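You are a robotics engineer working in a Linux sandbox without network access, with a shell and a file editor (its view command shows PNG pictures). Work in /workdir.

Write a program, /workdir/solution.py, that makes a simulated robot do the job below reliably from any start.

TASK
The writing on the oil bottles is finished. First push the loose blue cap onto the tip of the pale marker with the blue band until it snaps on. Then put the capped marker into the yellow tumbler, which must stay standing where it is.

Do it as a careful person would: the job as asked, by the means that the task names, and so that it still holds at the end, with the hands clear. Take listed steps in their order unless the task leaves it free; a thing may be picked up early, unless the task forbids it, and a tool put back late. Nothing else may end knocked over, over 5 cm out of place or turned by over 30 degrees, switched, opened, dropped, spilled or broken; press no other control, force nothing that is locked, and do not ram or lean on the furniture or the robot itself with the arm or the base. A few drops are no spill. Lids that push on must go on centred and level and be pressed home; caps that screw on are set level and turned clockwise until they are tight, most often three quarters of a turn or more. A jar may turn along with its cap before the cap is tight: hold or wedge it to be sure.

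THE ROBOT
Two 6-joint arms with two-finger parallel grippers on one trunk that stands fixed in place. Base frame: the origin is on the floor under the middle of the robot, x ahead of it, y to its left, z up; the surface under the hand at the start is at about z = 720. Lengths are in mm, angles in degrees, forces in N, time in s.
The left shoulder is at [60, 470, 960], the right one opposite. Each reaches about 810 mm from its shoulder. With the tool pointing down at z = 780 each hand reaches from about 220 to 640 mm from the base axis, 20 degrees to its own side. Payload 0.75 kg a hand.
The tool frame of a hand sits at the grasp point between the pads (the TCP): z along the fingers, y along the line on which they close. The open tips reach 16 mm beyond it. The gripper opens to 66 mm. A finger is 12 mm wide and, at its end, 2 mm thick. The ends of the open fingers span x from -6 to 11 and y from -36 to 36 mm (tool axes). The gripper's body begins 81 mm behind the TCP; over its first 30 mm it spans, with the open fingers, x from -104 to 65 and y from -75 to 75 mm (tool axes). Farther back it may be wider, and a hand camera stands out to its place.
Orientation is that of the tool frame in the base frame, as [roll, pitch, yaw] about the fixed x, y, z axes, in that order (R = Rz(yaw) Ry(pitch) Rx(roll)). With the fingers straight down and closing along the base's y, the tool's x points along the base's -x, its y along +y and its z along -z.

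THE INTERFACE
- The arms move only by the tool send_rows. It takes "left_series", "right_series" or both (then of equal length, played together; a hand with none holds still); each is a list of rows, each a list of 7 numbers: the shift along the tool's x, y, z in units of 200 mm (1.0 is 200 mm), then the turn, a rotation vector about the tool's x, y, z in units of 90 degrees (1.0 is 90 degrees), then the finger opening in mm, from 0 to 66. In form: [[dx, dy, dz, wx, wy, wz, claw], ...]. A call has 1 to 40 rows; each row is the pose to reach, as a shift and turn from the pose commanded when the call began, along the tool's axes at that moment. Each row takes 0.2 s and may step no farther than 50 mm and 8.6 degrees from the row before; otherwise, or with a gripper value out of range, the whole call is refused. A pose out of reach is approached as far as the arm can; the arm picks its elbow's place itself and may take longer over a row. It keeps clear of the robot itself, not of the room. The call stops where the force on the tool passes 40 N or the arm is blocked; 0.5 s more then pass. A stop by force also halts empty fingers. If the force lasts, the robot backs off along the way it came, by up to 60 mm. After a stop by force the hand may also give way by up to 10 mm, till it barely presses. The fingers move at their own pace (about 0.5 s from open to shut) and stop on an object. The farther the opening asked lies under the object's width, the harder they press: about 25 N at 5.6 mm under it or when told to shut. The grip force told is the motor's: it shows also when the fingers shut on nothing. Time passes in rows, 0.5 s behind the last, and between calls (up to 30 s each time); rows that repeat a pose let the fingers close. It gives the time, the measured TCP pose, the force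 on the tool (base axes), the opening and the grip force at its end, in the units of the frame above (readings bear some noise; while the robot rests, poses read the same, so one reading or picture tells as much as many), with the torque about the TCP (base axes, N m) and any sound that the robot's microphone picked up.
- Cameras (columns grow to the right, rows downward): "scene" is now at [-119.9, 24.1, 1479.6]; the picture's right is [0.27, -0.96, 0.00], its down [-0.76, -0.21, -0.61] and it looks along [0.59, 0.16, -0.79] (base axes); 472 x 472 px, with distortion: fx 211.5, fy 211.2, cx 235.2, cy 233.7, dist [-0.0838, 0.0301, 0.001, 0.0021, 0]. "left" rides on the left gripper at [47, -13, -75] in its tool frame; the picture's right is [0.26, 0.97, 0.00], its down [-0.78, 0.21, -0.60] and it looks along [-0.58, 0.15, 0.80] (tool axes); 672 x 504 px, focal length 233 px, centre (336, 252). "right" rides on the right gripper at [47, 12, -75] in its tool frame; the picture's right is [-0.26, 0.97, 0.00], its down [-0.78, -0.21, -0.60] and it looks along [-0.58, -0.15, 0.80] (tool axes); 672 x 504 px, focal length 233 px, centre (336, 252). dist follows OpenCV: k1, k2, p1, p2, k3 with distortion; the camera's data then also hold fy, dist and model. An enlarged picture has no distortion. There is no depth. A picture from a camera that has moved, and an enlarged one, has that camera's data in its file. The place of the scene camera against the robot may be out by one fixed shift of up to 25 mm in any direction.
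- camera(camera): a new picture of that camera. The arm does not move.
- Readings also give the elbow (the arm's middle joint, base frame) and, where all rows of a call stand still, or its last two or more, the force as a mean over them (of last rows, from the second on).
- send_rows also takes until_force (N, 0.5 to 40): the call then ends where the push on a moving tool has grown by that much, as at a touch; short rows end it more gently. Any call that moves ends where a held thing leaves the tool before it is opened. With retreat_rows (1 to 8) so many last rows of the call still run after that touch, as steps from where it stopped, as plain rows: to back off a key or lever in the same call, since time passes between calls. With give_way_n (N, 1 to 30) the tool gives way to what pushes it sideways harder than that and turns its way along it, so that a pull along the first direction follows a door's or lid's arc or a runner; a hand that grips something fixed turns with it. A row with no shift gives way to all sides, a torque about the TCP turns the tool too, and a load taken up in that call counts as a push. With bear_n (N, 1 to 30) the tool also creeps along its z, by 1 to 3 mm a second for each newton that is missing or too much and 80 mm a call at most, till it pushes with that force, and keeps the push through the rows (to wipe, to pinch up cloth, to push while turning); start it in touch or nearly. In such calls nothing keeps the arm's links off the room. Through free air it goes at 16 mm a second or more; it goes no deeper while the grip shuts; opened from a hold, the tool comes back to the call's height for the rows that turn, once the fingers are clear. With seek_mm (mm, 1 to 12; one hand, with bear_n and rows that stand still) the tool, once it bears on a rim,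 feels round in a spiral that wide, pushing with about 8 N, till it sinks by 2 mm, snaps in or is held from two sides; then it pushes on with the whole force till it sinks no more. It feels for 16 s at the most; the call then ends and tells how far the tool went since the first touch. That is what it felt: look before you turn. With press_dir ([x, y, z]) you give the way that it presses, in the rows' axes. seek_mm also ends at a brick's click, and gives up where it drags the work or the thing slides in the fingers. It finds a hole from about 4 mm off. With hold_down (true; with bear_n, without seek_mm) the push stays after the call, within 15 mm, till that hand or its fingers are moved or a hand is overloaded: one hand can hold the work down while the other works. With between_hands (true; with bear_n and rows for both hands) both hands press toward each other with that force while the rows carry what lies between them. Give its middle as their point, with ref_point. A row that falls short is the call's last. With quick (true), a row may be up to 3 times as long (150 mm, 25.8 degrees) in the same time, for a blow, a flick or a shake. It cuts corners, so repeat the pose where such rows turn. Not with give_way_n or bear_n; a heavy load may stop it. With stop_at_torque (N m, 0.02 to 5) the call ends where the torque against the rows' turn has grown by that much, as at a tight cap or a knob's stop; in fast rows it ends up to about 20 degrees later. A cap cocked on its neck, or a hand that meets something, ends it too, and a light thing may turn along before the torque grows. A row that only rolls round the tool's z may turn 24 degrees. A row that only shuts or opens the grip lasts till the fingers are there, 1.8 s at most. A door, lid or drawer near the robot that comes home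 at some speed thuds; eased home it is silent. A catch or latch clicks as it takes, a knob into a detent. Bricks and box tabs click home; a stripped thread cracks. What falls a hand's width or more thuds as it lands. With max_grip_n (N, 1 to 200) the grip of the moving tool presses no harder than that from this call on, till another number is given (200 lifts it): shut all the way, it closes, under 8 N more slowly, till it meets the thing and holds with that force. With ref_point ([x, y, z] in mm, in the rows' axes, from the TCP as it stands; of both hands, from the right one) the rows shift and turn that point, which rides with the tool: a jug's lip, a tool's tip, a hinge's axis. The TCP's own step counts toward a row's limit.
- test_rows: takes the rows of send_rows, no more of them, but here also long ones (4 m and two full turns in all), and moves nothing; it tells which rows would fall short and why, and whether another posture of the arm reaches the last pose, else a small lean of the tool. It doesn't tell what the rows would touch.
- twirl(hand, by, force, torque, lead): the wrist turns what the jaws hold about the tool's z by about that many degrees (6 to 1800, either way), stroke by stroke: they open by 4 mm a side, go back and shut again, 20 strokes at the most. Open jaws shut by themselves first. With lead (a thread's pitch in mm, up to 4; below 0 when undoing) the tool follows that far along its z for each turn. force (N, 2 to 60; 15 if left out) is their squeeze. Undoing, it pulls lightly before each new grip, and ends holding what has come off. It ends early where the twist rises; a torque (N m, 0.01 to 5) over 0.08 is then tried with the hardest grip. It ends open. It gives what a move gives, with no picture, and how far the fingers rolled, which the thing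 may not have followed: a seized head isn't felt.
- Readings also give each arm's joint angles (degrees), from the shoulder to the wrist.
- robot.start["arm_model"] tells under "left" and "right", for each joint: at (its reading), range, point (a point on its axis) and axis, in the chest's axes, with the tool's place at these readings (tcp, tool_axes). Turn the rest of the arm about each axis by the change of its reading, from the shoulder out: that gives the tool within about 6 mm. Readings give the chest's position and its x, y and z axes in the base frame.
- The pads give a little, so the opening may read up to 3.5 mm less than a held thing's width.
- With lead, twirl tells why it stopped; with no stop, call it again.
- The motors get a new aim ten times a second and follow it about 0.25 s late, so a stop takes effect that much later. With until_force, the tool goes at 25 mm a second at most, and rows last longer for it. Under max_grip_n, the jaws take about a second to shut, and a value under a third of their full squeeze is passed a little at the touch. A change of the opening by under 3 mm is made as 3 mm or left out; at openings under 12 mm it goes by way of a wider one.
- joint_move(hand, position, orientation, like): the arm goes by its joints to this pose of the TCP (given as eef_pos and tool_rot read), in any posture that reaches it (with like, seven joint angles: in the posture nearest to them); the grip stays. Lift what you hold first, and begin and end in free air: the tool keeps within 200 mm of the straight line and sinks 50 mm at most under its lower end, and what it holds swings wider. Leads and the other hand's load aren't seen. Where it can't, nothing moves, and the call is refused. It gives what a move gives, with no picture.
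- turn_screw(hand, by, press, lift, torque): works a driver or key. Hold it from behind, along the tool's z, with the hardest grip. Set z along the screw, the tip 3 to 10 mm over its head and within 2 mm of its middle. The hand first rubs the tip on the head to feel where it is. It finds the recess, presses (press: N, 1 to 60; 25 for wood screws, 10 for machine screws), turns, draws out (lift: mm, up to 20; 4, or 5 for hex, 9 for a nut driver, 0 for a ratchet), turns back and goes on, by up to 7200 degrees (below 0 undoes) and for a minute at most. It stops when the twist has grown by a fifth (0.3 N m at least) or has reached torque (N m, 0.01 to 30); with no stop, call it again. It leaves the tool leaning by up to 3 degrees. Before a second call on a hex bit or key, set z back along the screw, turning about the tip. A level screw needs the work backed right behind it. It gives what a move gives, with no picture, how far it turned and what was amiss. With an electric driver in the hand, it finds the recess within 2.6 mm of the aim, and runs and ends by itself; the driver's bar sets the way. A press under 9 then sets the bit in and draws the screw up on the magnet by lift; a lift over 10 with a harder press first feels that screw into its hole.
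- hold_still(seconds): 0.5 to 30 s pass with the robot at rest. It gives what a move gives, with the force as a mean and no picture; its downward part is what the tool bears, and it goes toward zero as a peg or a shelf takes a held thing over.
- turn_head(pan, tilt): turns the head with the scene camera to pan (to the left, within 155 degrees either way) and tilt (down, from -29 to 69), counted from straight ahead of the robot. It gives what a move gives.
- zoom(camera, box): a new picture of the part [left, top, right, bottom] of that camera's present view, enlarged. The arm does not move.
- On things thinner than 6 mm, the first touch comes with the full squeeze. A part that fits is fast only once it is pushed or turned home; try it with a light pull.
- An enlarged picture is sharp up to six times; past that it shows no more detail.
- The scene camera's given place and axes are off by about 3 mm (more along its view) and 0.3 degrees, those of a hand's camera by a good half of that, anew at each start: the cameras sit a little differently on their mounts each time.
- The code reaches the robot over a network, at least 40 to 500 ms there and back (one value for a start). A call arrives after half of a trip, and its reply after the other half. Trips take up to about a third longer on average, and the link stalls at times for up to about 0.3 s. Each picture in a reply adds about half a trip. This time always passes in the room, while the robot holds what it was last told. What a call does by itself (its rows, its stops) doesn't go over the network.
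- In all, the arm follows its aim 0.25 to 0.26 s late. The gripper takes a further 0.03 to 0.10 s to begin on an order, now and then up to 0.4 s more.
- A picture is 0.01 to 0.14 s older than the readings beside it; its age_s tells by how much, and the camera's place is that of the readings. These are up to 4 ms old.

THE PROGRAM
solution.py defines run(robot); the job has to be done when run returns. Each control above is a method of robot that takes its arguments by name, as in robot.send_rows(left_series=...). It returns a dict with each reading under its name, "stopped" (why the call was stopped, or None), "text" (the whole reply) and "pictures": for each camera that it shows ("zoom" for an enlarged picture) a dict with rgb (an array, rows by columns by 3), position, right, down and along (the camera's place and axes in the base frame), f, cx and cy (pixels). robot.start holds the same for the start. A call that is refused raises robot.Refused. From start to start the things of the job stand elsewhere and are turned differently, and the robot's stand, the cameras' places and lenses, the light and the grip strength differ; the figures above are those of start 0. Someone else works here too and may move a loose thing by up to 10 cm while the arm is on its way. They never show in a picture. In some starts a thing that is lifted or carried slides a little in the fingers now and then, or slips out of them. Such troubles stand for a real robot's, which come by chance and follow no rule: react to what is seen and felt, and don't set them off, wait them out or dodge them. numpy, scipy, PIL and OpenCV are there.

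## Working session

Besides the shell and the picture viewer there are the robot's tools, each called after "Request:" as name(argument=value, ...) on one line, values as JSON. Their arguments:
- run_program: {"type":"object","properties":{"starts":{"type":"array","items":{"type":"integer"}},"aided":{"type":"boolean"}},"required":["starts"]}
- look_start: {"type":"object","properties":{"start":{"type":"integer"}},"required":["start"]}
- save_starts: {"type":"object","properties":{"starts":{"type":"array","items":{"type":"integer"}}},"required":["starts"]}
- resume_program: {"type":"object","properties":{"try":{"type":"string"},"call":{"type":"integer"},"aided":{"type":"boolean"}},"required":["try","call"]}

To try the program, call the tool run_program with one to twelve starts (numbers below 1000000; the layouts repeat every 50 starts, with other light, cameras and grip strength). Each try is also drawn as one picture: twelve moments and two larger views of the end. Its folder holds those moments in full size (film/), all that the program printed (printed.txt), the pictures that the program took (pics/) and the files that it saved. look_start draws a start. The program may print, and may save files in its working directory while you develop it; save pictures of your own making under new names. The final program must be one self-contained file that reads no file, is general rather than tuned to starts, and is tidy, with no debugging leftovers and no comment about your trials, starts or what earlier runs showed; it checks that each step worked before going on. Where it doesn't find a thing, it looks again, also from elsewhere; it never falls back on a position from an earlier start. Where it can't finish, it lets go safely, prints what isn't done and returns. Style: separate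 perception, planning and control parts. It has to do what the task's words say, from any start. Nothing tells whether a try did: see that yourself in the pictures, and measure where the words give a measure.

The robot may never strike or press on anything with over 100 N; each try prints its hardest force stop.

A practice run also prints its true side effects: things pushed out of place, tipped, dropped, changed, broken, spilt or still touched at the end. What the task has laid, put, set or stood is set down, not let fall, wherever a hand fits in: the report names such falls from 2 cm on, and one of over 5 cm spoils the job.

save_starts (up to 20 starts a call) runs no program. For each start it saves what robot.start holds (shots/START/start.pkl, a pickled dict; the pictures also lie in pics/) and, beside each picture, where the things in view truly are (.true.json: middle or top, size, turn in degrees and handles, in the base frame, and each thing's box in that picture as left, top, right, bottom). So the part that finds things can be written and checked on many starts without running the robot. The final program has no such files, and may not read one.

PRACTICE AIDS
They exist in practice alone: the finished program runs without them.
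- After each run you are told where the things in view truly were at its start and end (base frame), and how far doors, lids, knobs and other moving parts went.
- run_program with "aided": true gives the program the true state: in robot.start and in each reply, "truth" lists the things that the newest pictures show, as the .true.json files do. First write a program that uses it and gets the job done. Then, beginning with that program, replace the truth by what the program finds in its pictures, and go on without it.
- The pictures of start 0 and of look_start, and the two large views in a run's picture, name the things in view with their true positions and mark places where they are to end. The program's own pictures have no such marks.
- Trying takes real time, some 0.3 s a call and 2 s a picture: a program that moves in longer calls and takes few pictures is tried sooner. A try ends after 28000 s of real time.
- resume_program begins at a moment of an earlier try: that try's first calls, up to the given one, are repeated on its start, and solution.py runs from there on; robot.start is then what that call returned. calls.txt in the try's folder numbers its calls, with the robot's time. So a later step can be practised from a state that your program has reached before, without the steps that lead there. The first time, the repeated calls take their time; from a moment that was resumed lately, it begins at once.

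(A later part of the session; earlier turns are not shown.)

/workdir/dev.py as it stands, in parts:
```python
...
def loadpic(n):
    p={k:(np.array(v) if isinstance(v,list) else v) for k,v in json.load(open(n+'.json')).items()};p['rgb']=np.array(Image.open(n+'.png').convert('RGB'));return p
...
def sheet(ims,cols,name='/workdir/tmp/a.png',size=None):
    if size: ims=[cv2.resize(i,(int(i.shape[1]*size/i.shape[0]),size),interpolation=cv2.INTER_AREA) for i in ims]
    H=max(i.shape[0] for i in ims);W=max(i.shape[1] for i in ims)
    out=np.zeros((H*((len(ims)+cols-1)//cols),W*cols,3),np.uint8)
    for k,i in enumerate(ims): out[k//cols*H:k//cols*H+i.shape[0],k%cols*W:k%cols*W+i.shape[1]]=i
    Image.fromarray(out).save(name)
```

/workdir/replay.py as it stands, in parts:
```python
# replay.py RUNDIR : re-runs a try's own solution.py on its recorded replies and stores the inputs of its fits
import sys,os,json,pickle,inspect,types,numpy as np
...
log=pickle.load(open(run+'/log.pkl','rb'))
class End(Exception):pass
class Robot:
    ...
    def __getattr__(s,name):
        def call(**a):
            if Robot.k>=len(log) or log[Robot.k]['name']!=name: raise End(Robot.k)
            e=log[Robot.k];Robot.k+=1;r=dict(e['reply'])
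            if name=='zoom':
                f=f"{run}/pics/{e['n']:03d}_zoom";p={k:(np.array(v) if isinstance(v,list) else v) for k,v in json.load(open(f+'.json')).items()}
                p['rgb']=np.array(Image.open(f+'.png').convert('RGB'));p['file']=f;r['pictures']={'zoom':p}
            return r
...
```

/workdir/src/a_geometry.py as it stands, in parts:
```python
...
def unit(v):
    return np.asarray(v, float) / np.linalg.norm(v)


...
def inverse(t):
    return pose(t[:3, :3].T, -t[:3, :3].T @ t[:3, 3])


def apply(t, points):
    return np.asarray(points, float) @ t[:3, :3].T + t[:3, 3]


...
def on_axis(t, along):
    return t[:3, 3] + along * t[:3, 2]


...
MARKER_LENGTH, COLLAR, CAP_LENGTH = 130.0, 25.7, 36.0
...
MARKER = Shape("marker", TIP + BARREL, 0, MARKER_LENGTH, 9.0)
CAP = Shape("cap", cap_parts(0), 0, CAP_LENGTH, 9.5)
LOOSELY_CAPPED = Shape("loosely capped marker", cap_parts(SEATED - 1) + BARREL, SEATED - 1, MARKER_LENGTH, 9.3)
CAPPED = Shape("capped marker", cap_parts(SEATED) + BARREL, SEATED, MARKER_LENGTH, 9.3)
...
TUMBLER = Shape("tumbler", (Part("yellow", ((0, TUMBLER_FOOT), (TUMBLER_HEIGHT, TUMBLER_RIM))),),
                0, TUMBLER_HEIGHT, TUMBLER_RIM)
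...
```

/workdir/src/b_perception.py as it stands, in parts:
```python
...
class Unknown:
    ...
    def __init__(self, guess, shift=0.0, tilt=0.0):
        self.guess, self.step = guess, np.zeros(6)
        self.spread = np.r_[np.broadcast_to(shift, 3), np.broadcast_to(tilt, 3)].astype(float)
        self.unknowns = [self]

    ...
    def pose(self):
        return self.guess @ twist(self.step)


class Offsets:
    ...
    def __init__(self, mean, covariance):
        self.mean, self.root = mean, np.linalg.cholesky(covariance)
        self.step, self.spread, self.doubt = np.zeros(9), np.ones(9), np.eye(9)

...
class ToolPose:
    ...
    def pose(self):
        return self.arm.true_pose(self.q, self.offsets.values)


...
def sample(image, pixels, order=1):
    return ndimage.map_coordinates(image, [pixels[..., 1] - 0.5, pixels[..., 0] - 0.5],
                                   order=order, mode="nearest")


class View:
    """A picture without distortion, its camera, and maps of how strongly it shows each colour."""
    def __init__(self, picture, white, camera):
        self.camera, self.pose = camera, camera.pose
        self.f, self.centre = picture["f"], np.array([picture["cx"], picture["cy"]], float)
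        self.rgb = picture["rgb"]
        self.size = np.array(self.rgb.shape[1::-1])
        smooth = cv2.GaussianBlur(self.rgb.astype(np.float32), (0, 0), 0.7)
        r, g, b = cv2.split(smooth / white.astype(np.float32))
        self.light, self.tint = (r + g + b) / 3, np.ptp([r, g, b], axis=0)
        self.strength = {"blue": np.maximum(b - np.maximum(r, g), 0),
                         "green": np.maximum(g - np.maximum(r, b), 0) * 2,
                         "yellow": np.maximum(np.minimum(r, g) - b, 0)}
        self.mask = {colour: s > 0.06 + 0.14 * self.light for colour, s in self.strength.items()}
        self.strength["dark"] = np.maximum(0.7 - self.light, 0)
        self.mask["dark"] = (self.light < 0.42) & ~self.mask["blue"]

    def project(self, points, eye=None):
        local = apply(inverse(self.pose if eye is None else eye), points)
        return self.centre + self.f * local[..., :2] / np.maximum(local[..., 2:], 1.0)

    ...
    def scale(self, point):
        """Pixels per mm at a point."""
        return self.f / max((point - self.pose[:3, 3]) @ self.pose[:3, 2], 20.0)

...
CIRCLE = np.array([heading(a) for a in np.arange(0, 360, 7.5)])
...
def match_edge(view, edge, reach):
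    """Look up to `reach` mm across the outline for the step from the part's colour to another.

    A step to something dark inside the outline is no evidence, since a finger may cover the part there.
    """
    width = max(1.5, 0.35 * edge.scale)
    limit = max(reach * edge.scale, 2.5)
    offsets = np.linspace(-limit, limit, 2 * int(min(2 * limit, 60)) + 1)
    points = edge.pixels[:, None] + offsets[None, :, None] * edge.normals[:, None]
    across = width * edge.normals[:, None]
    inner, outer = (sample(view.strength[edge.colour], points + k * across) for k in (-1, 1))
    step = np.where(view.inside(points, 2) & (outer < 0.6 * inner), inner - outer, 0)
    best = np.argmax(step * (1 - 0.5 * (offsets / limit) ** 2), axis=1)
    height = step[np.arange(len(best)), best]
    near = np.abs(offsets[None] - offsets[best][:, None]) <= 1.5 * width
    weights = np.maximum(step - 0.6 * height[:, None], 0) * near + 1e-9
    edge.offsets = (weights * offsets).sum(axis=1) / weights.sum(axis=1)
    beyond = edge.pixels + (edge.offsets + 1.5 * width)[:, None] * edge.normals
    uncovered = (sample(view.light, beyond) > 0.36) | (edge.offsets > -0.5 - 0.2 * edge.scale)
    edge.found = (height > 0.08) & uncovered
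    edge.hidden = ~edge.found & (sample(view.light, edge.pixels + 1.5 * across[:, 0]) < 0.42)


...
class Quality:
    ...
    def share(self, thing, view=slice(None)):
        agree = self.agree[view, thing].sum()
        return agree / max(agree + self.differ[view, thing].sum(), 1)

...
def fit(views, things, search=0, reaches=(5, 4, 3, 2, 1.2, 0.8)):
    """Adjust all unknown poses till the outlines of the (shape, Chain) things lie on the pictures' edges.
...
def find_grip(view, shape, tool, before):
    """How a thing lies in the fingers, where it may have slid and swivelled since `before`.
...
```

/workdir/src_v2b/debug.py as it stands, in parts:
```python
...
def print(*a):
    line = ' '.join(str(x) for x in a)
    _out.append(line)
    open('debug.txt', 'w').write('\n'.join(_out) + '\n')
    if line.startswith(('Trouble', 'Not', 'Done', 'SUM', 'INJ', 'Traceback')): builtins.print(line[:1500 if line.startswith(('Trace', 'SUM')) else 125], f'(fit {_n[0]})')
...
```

```bash
cd /workdir; ls runs/017_start55/pics | grep png | tr '\n' ' '; echo; grep zoom runs/017_start55/calls.txt | cut -d' ' -f1 | tr '\n' ' '; echo;  ls runs/017_start50/pics | grep png | tr '\n' ' '; grep zoom runs/017_start50/calls.txt | cut -d' ' -f1 | tr '\n' ' '
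```

```text
000_left.png 000_right.png 000_scene.png 003_zoom.png 004_zoom.png 005_zoom.png 006_zoom.png 007_zoom.png 008_zoom.png 009_zoom.png 010_zoom.png 013_zoom.png 014_zoom.png 015_zoom.png 017_zoom.png 025_zoom.png 029_zoom.png 030_zoom.png 031_zoom.png 033_zoom.png 042_zoom.png 046_zoom.png 047_zoom.png 048_zoom.png 053_zoom.png 054_zoom.png 055_zoom.png 056_zoom.png 058_zoom.png 059_zoom.png 060_zoom.png 069_zoom.png 070_zoom.png 071_zoom.png 092_zoom.png 093_zoom.png 094_zoom.png 103_zoom.png 104_zoom.png 105_zoom.png 107_zoom.png 116_zoom.png 119_zoom.png 121_zoom.png 122_zoom.png 124_zoom.png 128_zoom.png 130_zoom.png 135_zoom.png 137_zoom.png 142_zoom.png 144_zoom.png 145_zoom.png 146_zoom.png 150_zoom.png 153_zoom.png 154_zoom.png 155_zoom.png 165_zoom.png 166_zoom.png 167_zoom.png 168_zoom.png 170_zoom.png 175_zoom.png 176_zoom.png 178_zoom.png 179_zoom.png 180_zoom.png 181_zoom.png 183_zoom.png 192_zoom.png 196_zoom.png 198_zoom.png 202_zoom.png 204_zoom.png 209_zoom.png 211_zoom.png 215_zoom.png 217_zoom.png 222_zoom.png 224_zoom.png 228_zoom.png 230_zoom.png 235_zoom.png 237_zoom.png 
3 4 5 6 7 8 9 10 12 13 14 16 22 25 26 27 29 36 39 40 41 45 46 47 48 50 51 52 59 60 61 78 79 80 86 87 88 90 97 100 102 103 104 108 110 114 116 120 122 123 124 128 130 131 132 141 142 143 144 146 150 151 153 154 155 156 158 166 169 171 175 177 181 183 187 189 193 195 199 201 205 207 
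000_left.png 000_right.png 000_scene.png 003_zoom.png 004_zoom.png 005_zoom.png 006_zoom.png 007_zoom.png 008_zoom.png 009_zoom.png 010_zoom.png 013_zoom.png 014_zoom.png 015_zoom.png 018_zoom.png 028_zoom.png 033_zoom.png 034_zoom.png 035_zoom.png 037_zoom.png 045_zoom.png 049_zoom.png 050_zoom.png 051_zoom.png 057_zoom.png 058_zoom.png 059_zoom.png 060_zoom.png 066_zoom.png 067_zoom.png 068_zoom.png 075_zoom.png 076_zoom.png 077_zoom.png 097_zoom.png 098_zoom.png 100_zoom.png 110_zoom.png 111_zoom.png 112_zoom.png 114_zoom.png 120_zoom.png 121_zoom.png 124_zoom.png 125_zoom.png 126_zoom.png 129_zoom.png 130_zoom.png 135_zoom.png 137_zoom.png 3 4 5 6 7 8 9 10 12 13 14 16 24 27 28 29 31 37 40 41 42 47 48 49 50 55 56 57 62 63 64 80 81 82 90 91 92 94 99 100 102 103 104 107 108 112 114 
```

```bash
cd /workdir; python - <<'E'
s=open('replay.py').read()
s=s.replace('''f=f"{run}/pics/{e['n']:03d}_zoom";''','f=zooms.pop(0);').replace("class End(","import glob\nzooms=sorted((f[:-4] for f in glob.glob(run+'/pics/*_zoom.png')),key=lambda f:int(f.split('/')[-1].split('_')[0]))\nclass End(")
open('replay.py','w').write(s)
E
time (ls -d runs/016* runs/017* | OMP_NUM_THREADS=1 xargs -P2 -n1 python replay.py) 2>&1 | tail -20
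```

```text
/workdir/runs/016_start0 29 112/112
/workdir/runs/016_start3 29 115/115
/workdir/runs/016_start4 29 113/113
/workdir/runs/016_start8 29 123/123
/workdir/runs/017_start50 29 114/114
/workdir/runs/017_start51 29 120/120
/workdir/runs/017_start52 29 114/114
/workdir/runs/017_start53 29 114/114
/workdir/runs/017_start54 29 108/108
/workdir/runs/017_start56 44 139/139
/workdir/runs/017_start55 62 216/216
/workdir/runs/017_start57 29 116/116
/workdir/runs/017_start58 39 139/139
/workdir/runs/017_start59 29 115/115
/workdir/runs/017_start60 29 112/112
/workdir/runs/017_start61 36 141/141
real	1m7.667s
user	2m9.941s
sys	0m1.687s
```

```bash
cd /workdir; time (ls -d runs/014* runs/015* | OMP_NUM_THREADS=1 xargs -P2 -n1 python replay.py) 2>&1 | tail -24
cat > evalp.py <<'E'
# loads stored fit inputs with the present source
exec(open('/workdir/dev.py').read())
import os
def _set(s,st):
    View.__init__(s,loadpic(st['file']),st['white'],st['camera']);s.file=st['file'];s.white=st['white']
View.__setstate__=_set
SHAPES={s.name:s for s in (MARKER,CAP,LOOSELY_CAPPED,CAPPED,TUMBLER)}
def cases(run): return pickle.load(open(f'/workdir/data/{run}.pkl','rb'))
def load(who,blob):
    x=pickle.loads(blob)
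    if who=='find_grip': return (x[0],SHAPES[x[1].name])+tuple(x[2:])
    return x[0],[(SHAPES[s.name],c) for s,c in x[1]],x[2],x[3]
RUNS=sorted(os.path.basename(f)[:-4] for f in glob.glob('/workdir/data/*.pkl'))
E
cat > tmp/e21.py <<'E'
exec(open('/workdir/evalp.py').read())
ims=[]
for run,k in (('017_start55',23),('017_start56',10),('015_start9',25),('017_start54',23)):
    who,b=cases(run)[k];v=load(who,b)[0];print(who,v.white)
    s=v.strength['blue'];rel=s/(v.light+0.1)
    g=lambda a:np.repeat(np.clip(a*255,0,255).astype(np.uint8)[...,None],3,2)
    ims+=[v.rgb,g(s*4),g(rel*1.5),g(v.mask['blue']*1.0)]
    d=(v.light<0.3)&~cv2.dilate((rel>0.15).astype(np.uint8),np.ones((9,9))).astype(bool)
    print(' dark px: light',np.percentile(v.light[d],[5,50,95]).round(3),'s',np.percentile(s[d],[50,95,99.9]))
sheet(ims,4,size=300)
E
python tmp/e21.py
```

```text
/workdir/runs/014_start13 29 115/115
/workdir/runs/014_start11 36 139/139
/workdir/runs/014_start15 105 253/253
/workdir/runs/014_start14 51 176/176
/workdir/runs/014_start17 29 120/120
/workdir/runs/014_start16 47 162/162
/workdir/runs/014_start19 29 122/122
/workdir/runs/014_start18 43 164/164
/workdir/runs/014_start5 29 121/121
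/workdir/runs/014_start6 36 135/135
/workdir/runs/014_start3 79 274/274
/workdir/runs/015_start0 54 208/208
/workdir/runs/014_start8 86 285/285
/workdir/runs/015_start1 29 117/117
/workdir/runs/015_start14 30 117/117
/workdir/runs/015_start15 29 114/114
/workdir/runs/015_start18 30 119/119
/workdir/runs/015_start16 71 231/231
/workdir/runs/015_start2 42 142/142
/workdir/runs/015_start3 51 181/181
/workdir/runs/015_start4 29 113/113
/workdir/runs/015_start69 30 121/121
/workdir/runs/015_start8 43 163/163
/workdir/runs/015_start9 41 150/150
find_grip [226. 224. 227.]
 dark px: light [0.12 0.14 0.24] s [0.   0.   0.02]
find_grip [247. 238. 227.]
 dark px: light [0.14 0.2  0.28] s [0.   0.   0.04]
find_grip [255. 254. 245.]
 dark px: light [0.17 0.21 0.29] s [0. 0. 0.]
find_grip [255. 249. 235.]
 dark px: light [0.14 0.18 0.27] s [0.   0.01 0.04]
real	2m6.825s
user	4m3.326s
sys	0m3.217s
```

View /workdir/tmp/a.png

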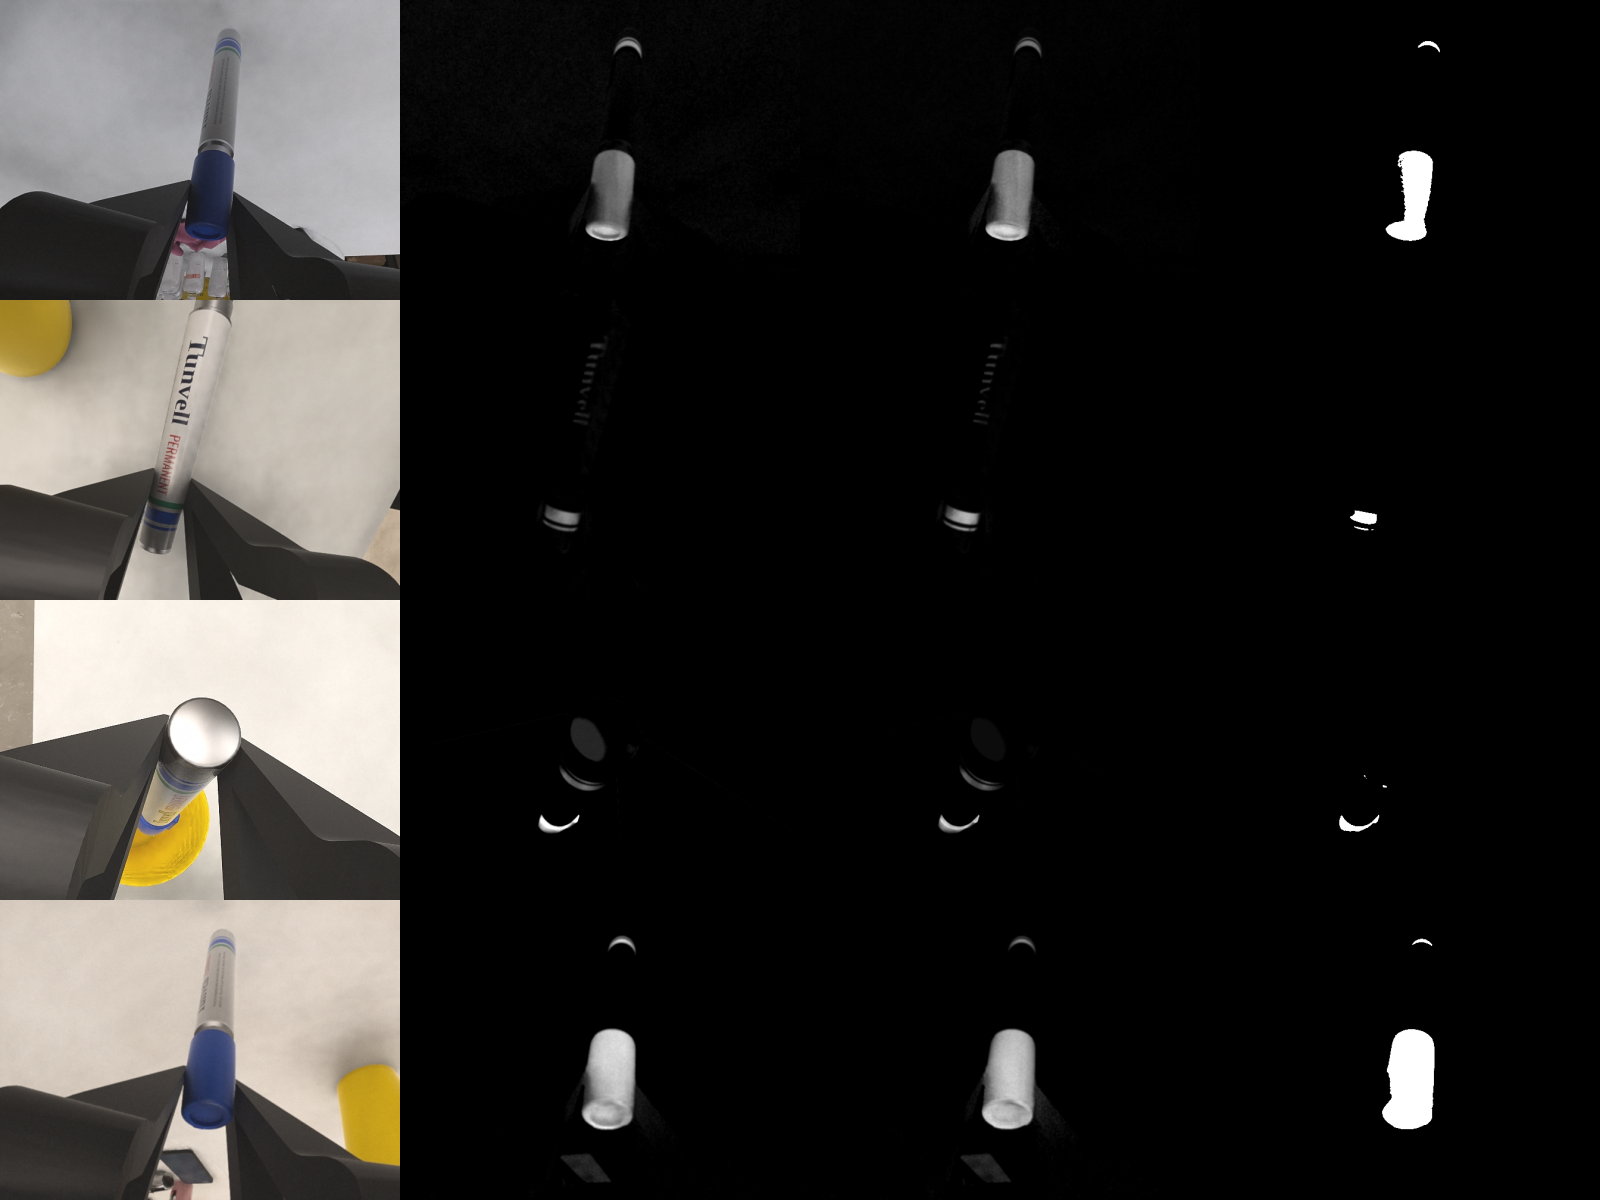

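```bash
cd /workdir; cat > tmp/e22.py <<'E'
# e22.py TAG : all recorded fits with the present source -> tmp/TAG.pkl
exec(open('/workdir/evalp.py').read())
from multiprocessing import Pool
def one(run):
    out={}
    for k,(who,b) in enumerate(cases(run)):
        x=load(who,b)
        if who=='find_grip':
            r=find_grip(*x);out[run,k+1]=(who,x[1].name,r[0],[x[2]@r[1]],None)
        else:
            q=fit(x[0],x[1],*x[2],**x[3])
            out[run,k+1]=(who,x[1][0][0].name,q.share(0),[c.pose for s,c in x[1]]+[v.camera.pose for v in x[0]],(q.agree,q.differ))
    return out
if __name__=='__main__':
    runs=[r for r in RUNS if not r.startswith('014') or r.endswith(('t14','t18','t11'))]
    res={}
    for o in Pool(2).map(one,runs,1): res.update(o)
    pickle.dump(res,open(f'/workdir/tmp/{sys.argv[1]}.pkl','wb'))
E
cat > tmp/e23.py <<'E'
exec(open('/workdir/dev.py').read())
A,B=(pickle.load(open(f'/workdir/tmp/{t}.pkl','rb')) for t in sys.argv[1:3])
groups={}
for k in A: groups.setdefault(A[k][:2],[]).append(k)
def d(a,b):
    o=[]
    for p,q in zip(a[3],b[3]):
        o.append(max(np.linalg.norm(on_axis(p,s)-on_axis(q,s)) for s in ((0,36) if a[1]=='cap' else (0,130))))
    return max(o) if a[0]=='sight' and 0 else o[0] if a[0]!='sight' else np.linalg.norm((inverse(a[3][-1])@a[3][0])[:3,3]-(inverse(b[3][-1])@b[3][0])[:3,3])
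for g,ks in sorted(groups.items()):
    a,b=(np.array([R[k][2] for k in ks]) for R in (A,B));ds=np.array([d(A[k],B[k]) for k in ks])
    print(g,len(ks),'share',np.percentile(a,[0,5,50]),'->',np.percentile(b,[0,5,50]),'moved',np.percentile(ds,[50,95,100]))
print('low now',[(k,B[k][0],round(float(A[k][2]),2),round(float(B[k][2]),2)) for k in B if B[k][2]<0.56 and B[k][0]!='confirm'])
print('moved',[(k,B[k][0],round(float(d(A[k],B[k])),1)) for k in B if d(A[k],B[k])>2.5 and A[k][2]>0.5])
E
export OMP_NUM_THREADS=1; time python tmp/e22.py base
python - <<'E'
p='/workdir/src/b_perception.py';s=open(p).read()
s=s.replace('''        r, g, b = cv2.split(smooth / white.astype(np.float32))
''','''        smooth /= white.astype(np.float32)
        r, g, b = cv2.split(smooth / float(np.clip(np.percentile(smooth.min(axis=2), 90), 0.6, 1.0)))   # shade
''')
s=s.replace("s > 0.06 + 0.14 * self.light","s > 0.04 + 0.14 * self.light")
s=s.replace("edge.found = (height > 0.08) & uncovered","edge.found = (height > (0.04 if edge.colour == \"blue\" else 0.07)) & uncovered")
open(p,'w').write(s)
E
python tmp/e22.py v1; python tmp/e23.py base v1
```

```text
('confirm', 'cap') 39 share [0.81 0.84 0.99] -> [0.94 0.94 0.96] moved [0.01 0.04 0.05]
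('confirm', 'capped marker') 46 share [0.67 0.78 0.86] -> [0.62 0.8  0.89] moved [0.05 0.42 0.86]
('confirm', 'marker') 41 share [0.85 0.89 0.96] -> [0.81 0.89 0.95] moved [0.13 0.58 0.84]
('confirm', 'tumbler') 220 share [0.77 0.83 0.93] -> [0.76 0.83 0.93] moved [0.   0.01 0.02]
('find_grip', 'cap') 83 share [0.75 0.76 0.88] -> [0.79 0.82 0.88] moved [0.41 1.72 2.01]
('find_grip', 'capped marker') 126 share [0.   0.   0.83] -> [0.   0.75 0.88] moved [ 0.15  4.02 19.91]
('find_grip', 'marker') 84 share [0.   0.   0.93] -> [0.68 0.84 0.96] moved [ 0.09  3.37 11.65]
('gauge', 'tumbler') 31 share [0.83 0.86 0.93] -> [0.83 0.86 0.93] moved [0.02 0.09 0.1 ]
('sight', 'cap') 74 share [0.63 0.71 0.88] -> [0.73 0.8  0.93] moved [0.02 0.83 3.74]
('sight', 'capped marker') 86 share [0.39 0.69 0.89] -> [0.65 0.77 0.92] moved [0.04 0.64 1.53]
('sight', 'marker') 78 share [0.26 0.78 0.96] -> [0.51 0.8  0.97] moved [0.04 0.36 3.93]
('watch', 'cap') 6 share [0.81 0.81 0.83] -> [0.8  0.81 0.85] moved [0.03 0.09 0.1 ]
('watch', 'capped marker') 96 share [0.35 0.45 0.82] -> [0.37 0.56 0.88] moved [0.13 0.66 4.74]
('watch', 'loosely capped marker') 30 share [0.73 0.75 0.84] -> [0.8  0.85 0.89] moved [0.15 0.69 0.95]
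('watch', 'marker') 98 share [0.63 0.68 0.8 ] -> [0.72 0.79 0.87] moved [0.31 1.85 3.54]
low now [(('015_start0', 53), 'watch', 0.35, 0.52), (('015_start1', 28), 'watch', 0.35, 0.37), (('015_start16', 26), 'sight', 0.28, 0.53), (('015_start16', 40), 'sight', 0.67, 0.51), (('015_start18', 29), 'watch', 0.47, 0.53), (('015_start2', 27), 'find_grip', 0.0, 0.0), (('015_start2', 28), 'find_grip', 0.0, 0.0), (('015_start69', 29), 'watch', 0.48, 0.54), (('015_start8', 42), 'watch', 0.42, 0.54)]
moved [(('014_start18', 19), 'watch', 3.5), (('014_start18', 22), 'watch', 2.6), (('015_start14', 12), 'find_grip', 3.4), (('015_start14', 26), 'find_grip', 4.8), (('015_start14', 28), 'watch', 2.8), (('015_start15', 12), 'find_grip', 3.4), (('015_start18', 24), 'find_grip', 10.3), (('015_start2', 37), 'find_grip', 4.4), (('015_start3', 47), 'find_grip', 4.4), (('017_start54', 24), 'find_grip', 6.5), (('017_start55', 4), 'sight', 3.7), (('017_start59', 12), 'find_grip', 2.6)]
real	1m1.453s
user	1m58.323s
sys	0m0.510s
```

```bash
cd /workdir; export OMP_NUM_THREADS=1; python - <<'E'
s=open('evalp.py').read()
s=s.replace("    View.__init__(s,loadpic(st['file'])","    View.__init__(s,spoil(loadpic(st['file']))").replace("def _set(","""def spoil(p):
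    mode=os.environ.get('SPOIL')
    if mode:
        a=p['rgb'].astype(np.float32);rng=np.random.default_rng(0)
        if 'd' in mode: g=a.mean(axis=2,keepdims=True);a=g+0.65*(a-g);a=255*(a/255).clip(0,1)**1.25*0.85
        if 'c' in mode: a=a*[0.96,1,1.05]
        if 'n' in mode: a=cv2.GaussianBlur(a,(0,0),1.0)+rng.normal(0,6,a.shape)
        p['rgb']=a.clip(0,255).astype(np.uint8)
    return p
def _set(""")
open('evalp.py','w').write(s)
s=open('tmp/e22.py').read().replace("runs=[r for r in RUNS if not r.startswith('014') or r.endswith(('t14','t18','t11'))]","runs=[r for r in RUNS if r>='016']")
open('tmp/e22.py','w').write(s)
s=open('tmp/e23.py').read().replace("for k in A: groups","A={k:A[k] for k in A if k in B}\nfor k in A: groups")
open('tmp/e23.py','w').write(s)
E
SPOIL=d python tmp/e22.py d; python tmp/e23.py v1 d | cut -c1-900; SPOIL=cn python tmp/e22.py n; python tmp/e23.py v1 n | cut -c1-900
```

```text
('confirm', 'cap') 18 share [0.95 0.95 0.97] -> [0.94 0.94 0.96] moved [0.04 0.07 0.07]
('confirm', 'capped marker') 18 share [0.62 0.78 0.87] -> [0.81 0.82 0.87] moved [0.08 0.27 0.28]
('confirm', 'marker') 18 share [0.9  0.9  0.95] -> [0.91 0.94 0.97] moved [0.13 0.35 0.72]
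('confirm', 'tumbler') 102 share [0.76 0.82 0.93] -> [0.76 0.78 0.92] moved [0.15 0.24 0.27]
('find_grip', 'cap') 41 share [0.8  0.82 0.89] -> [0.81 0.82 0.88] moved [0.43 1.43 1.96]
('find_grip', 'capped marker') 57 share [0.75 0.77 0.87] -> [0.66 0.68 0.8 ] moved [0.2  0.84 3.56]
('find_grip', 'marker') 43 share [0.84 0.85 0.96] -> [0.66 0.69 0.9 ] moved [0.37 2.76 9.84]
('gauge', 'tumbler') 16 share [0.83 0.84 0.93] -> [0.83 0.85 0.93] moved [0.6  0.85 0.86]
('sight', 'cap') 36 share [0.79 0.8  0.91] -> [0.79 0.8  0.93] moved [0.09 0.31 0.39]
('sight', 'capped marker') 34 share [0.77 0.78 0.9 ] -> [0.73 0.75 0.85] moved [0.13 0.53 0.84]
('sight', 'marker') 36 share [0.76 0.84 0.97] -> [0.74 0.84 0.94] moved [0.12 0.73 0.76]
('watch', 'cap') 2 share [0.8  0.8  0.83] -> [0.83 0.83 0.84] moved [0.13 0.14 0.14]
('watch', 'capped marker') 46 share [0.65 0.69 0.89] -> [0.67 0.74 0.82] moved [0.4  0.9  1.39]
('watch', 'loosely capped marker') 15 share [0.8  0.84 0.88] -> [0.74 0.77 0.83] moved [0.23 0.83 1.21]
('watch', 'marker') 47 share [0.72 0.78 0.84] -> [0.58 0.69 0.77] moved [0.58 1.27 2.67]
low now []
moved [(('017_start56', 11), 'find_grip', 2.6), (('017_start56', 41), 'find_grip', 8.4), (('017_start56', 44), 'find_grip', 9.8), (('017_start58', 26), 'watch', 2.7), (('017_start58', 28), 'find_grip', 3.6), (('017_start59', 12), 'find_grip', 2.6), (('017_start60', 12), 'find_grip', 2.8)]
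('confirm', 'cap') 18 share [0.95 0.95 0.97] -> [0.87 0.89 0.94] moved [0.09 0.18 0.18]
('confirm', 'capped marker') 18 share [0.62 0.78 0.87] -> [0.49 0.63 0.78] moved [0.18 0.44 0.51]
('confirm', 'marker') 18 share [0.9  0.9  0.95] -> [0.72 0.73 0.8 ] moved [0.32 0.5  0.52]
('confirm', 'tumbler') 102 share [0.76 0.82 0.93] -> [0.79 0.82 0.92] moved [0.1  0.27 0.39]
('find_grip', 'cap') 41 share [0.8  0.82 0.89] -> [0.77 0.79 0.84] moved [0.35 1.83 2.04]
('find_grip', 'capped marker') 57 share [0.75 0.77 0.87] -> [0.62 0.62 0.75] moved [0.45 1.27 4.95]
('find_grip', 'marker') 43 share [0.84 0.85 0.96] -> [0.73 0.75 0.87] moved [ 0.94  3.94 11.4 ]
('gauge', 'tumbler') 16 share [0.83 0.84 0.93] -> [0.81 0.83 0.92] moved [0.74 1.22 1.33]
('sight', 'cap') 36 share [0.79 0.8  0.91] -> [0.78 0.79 0.89] moved [0.18 0.81 1.16]
('sight', 'capped marker') 34 share [0.77 0.78 0.9 ] -> [0.63 0.64 0.76] moved [0.15 0.57 1.31]
('sight', 'marker') 36 share [0.76 0.84 0.97] -> [0.72 0.81 0.91] moved [0.21 0.75 6.4 ]
('watch', 'cap') 2 share [0.8  0.8  0.83] -> [0.73 0.73 0.77] moved [0.24 0.27 0.28]
('watch', 'capped marker') 46 share [0.65 0.69 0.89] -> [0.57 0.6  0.79] moved [0.33 1.14 1.41]
('watch', 'loosely capped marker') 15 share [0.8  0.84 0.88] -> [0.71 0.74 0.81] moved [0.26 0.73 0.93]
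('watch', 'marker') 47 share [0.72 0.78 0.84] -> [0.64 0.67 0.74] moved [0.85 2.74 4.22]
low now []
moved [(('016_start4', 13), 'watch', 2.8), (('017_start51', 24), 'find_grip', 4.9), (('017_start55', 13), 'watch', 3.7), (('017_start56', 14), 'find_grip', 2.5), (('017_start56', 26), 'find_grip', 2.5), (('017_start56', 29), 'find_grip', 3.4), (('017_start56', 32), 'find_grip', 2.6), (('017_start56', 41), 'find_grip', 10.2), (('017_start56', 44), 'find_grip', 11.4), (('017_start58', 16), 'watch', 4.2), (('017_start58', 22), 'find_grip', 3.5), (('017_start58', 23), 'watch', 2.5), (('017_start61', 9), 'sight', 6.4), (('017_start61', 11), 'find_grip', 4.0)]
```

```bash
cd /workdir; cat > tmp/e24.py <<'E'
exec(open('/workdir/evalp.py').read())
ims=[]
for run in RUNS[-16::2]:
    seen=set()
    for k,(who,b) in enumerate(cases(run)):
        if who not in('watch','sight','confirm'): continue
        views,things,a,kw=load(who,b)
        n=[i for i,(s,c) in enumerate(things) if s is CAP]
        if not n or (who in seen and who!='sight'): continue
        seen.add(who)
        fit(views,things,*a,**kw);place=things[n[0]][1].pose
        for v in (views[1:] if who=='watch' else views[:1]):
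            c=v.project(on_axis(place,18));h=int(26*v.scale(on_axis(place,18)))
            crop=np.pad(v.rgb,((h,h),(h,h),(0,0)))[int(c[1]):int(c[1])+2*h,int(c[0]):int(c[0])+2*h]
            if crop.size: ims.append(cv2.resize(crop,(150,150),interpolation=cv2.INTER_CUBIC))
sheet(ims,10)
E
python tmp/e24.py
```

```text
(no output)
```

View /workdir/tmp/a.png

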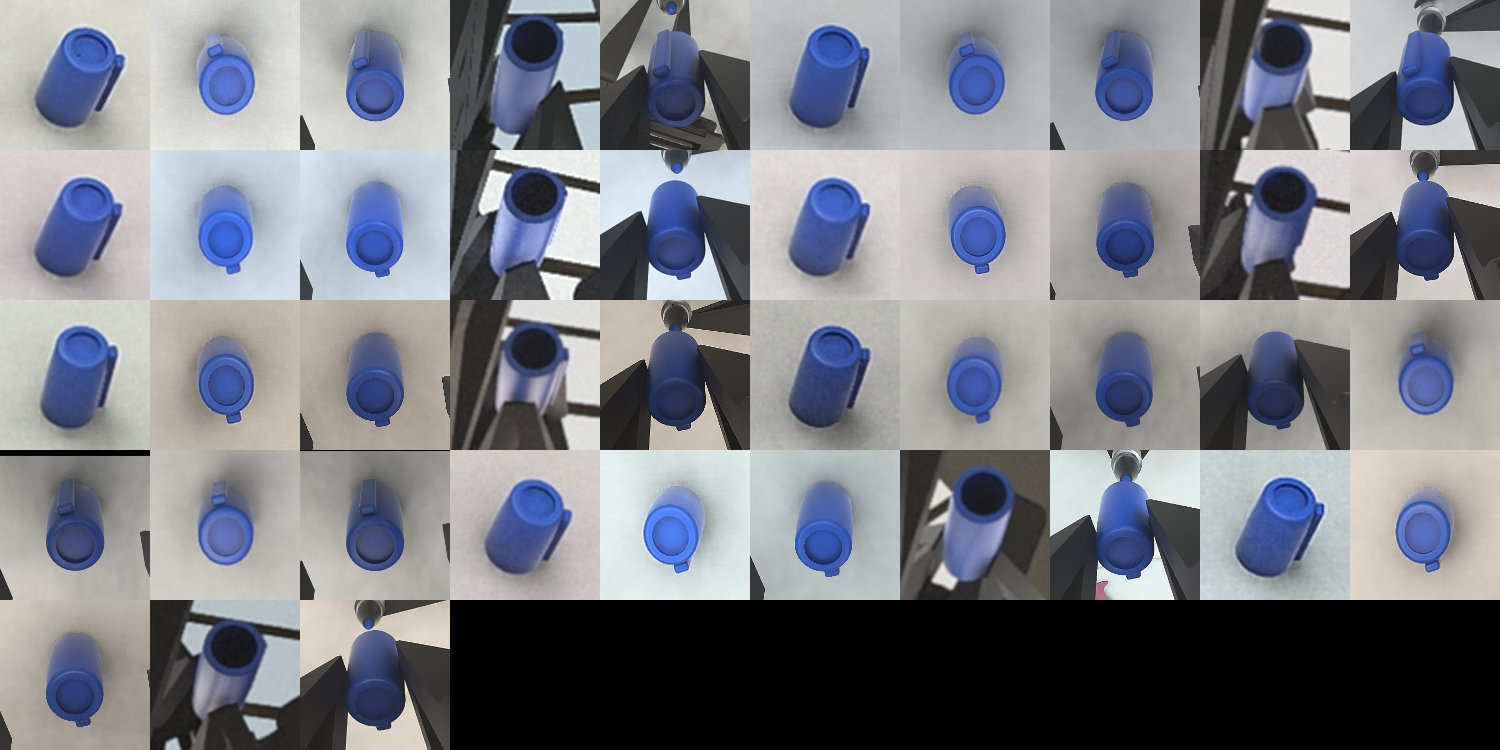

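```bash
cd /workdir; export OMP_NUM_THREADS=1; cat > tmp/e25.py <<'E'
exec(open('/workdir/evalp.py').read())
from multiprocessing import Pool
def stats(view,place):
    eye=apply(inverse(place),view.pose[:3,3]);end=CAP_LENGTH*(eye[2]>CAP.middle)
    facing=unit(eye-end*Z)[2]*(1 if end else -1)
    inner,rim=(sample(view.strength['blue'],view.project(apply(place,r*CIRCLE+end*Z))) for r in (3,7.7))
    return bool(end),facing,np.median(inner),np.median(rim),np.percentile(rim,15)
def one(run):
    out=[]
    for k,(who,b) in enumerate(cases(run)):
        x=load(who,b)
        if who=='find_grip':
            if x[1] is CAP: out.append((run,k+1,who,0)+stats(x[0],x[2]@find_grip(*x)[1]))
            continue
        views,things,a,kw=x
        n=[i for i,(s,c) in enumerate(things) if s is CAP]
        if not n or who=='gauge' or (who=='sight' and n[0]): continue
        fit(views,things,*a,**kw);place=things[n[0]][1].pose
        for j,v in enumerate(views[:1] if who=='sight' else views): out.append((run,k+1,who,j)+stats(v,place))
    return out
res=sum(Pool(2).map(one,RUNS,1),[])
pickle.dump(res,open('/workdir/tmp/ends.pkl','wb'))
g={}
for r in res: g.setdefault(r[2:5],[]).append(r)
for k,v in g.items():
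    a=np.array([r[5:] for r in v],float);ok=a[:,3]>0.04
    print(k,len(v),'facing',np.percentile(a[:,0],[0,50,100]),'rim15',np.percentile(a[:,3],[0,10,50]),'ratio',np.percentile(a[ok,1]/a[ok,2],[0,5,50,95,100]) if ok.any() else '',ok.sum())
E
python tmp/e25.py
```

```text
('confirm', 0, False) 58 facing [0.79 0.83 0.86] rim15 [0.23 0.26 0.3 ] ratio [0.96 0.99 1.03 1.09 1.11] 58
('sight', 0, False) 112 facing [0.9  0.97 0.99] rim15 [0.26 0.3  0.39] ratio [0.72 0.89 0.99 1.03 1.05] 112
('find_grip', 0, False) 133 facing [0.83 0.85 0.95] rim15 [0.1  0.13 0.17] ratio [0.69 0.8  1.03 1.2  1.25] 133
('watch', 0, False) 94 facing [0.64 0.68 0.84] rim15 [0.   0.   0.14] ratio [1.05 1.11 1.19 1.32 1.39] 69
('watch', 1, True) 78 facing [0.63 0.77 0.84] rim15 [0.06 0.11 0.16] ratio [0.05 0.13 0.19 0.26 0.28] 78
('watch', 2, False) 78 facing [0.82 0.85 0.95] rim15 [0.13 0.16 0.19] ratio [0.78 0.82 1.03 1.16 1.23] 78
('watch', 1, False) 16 facing [0.83 0.86 0.95] rim15 [0.12 0.13 0.17] ratio [0.81 0.92 1.12 1.24 1.25] 16
```

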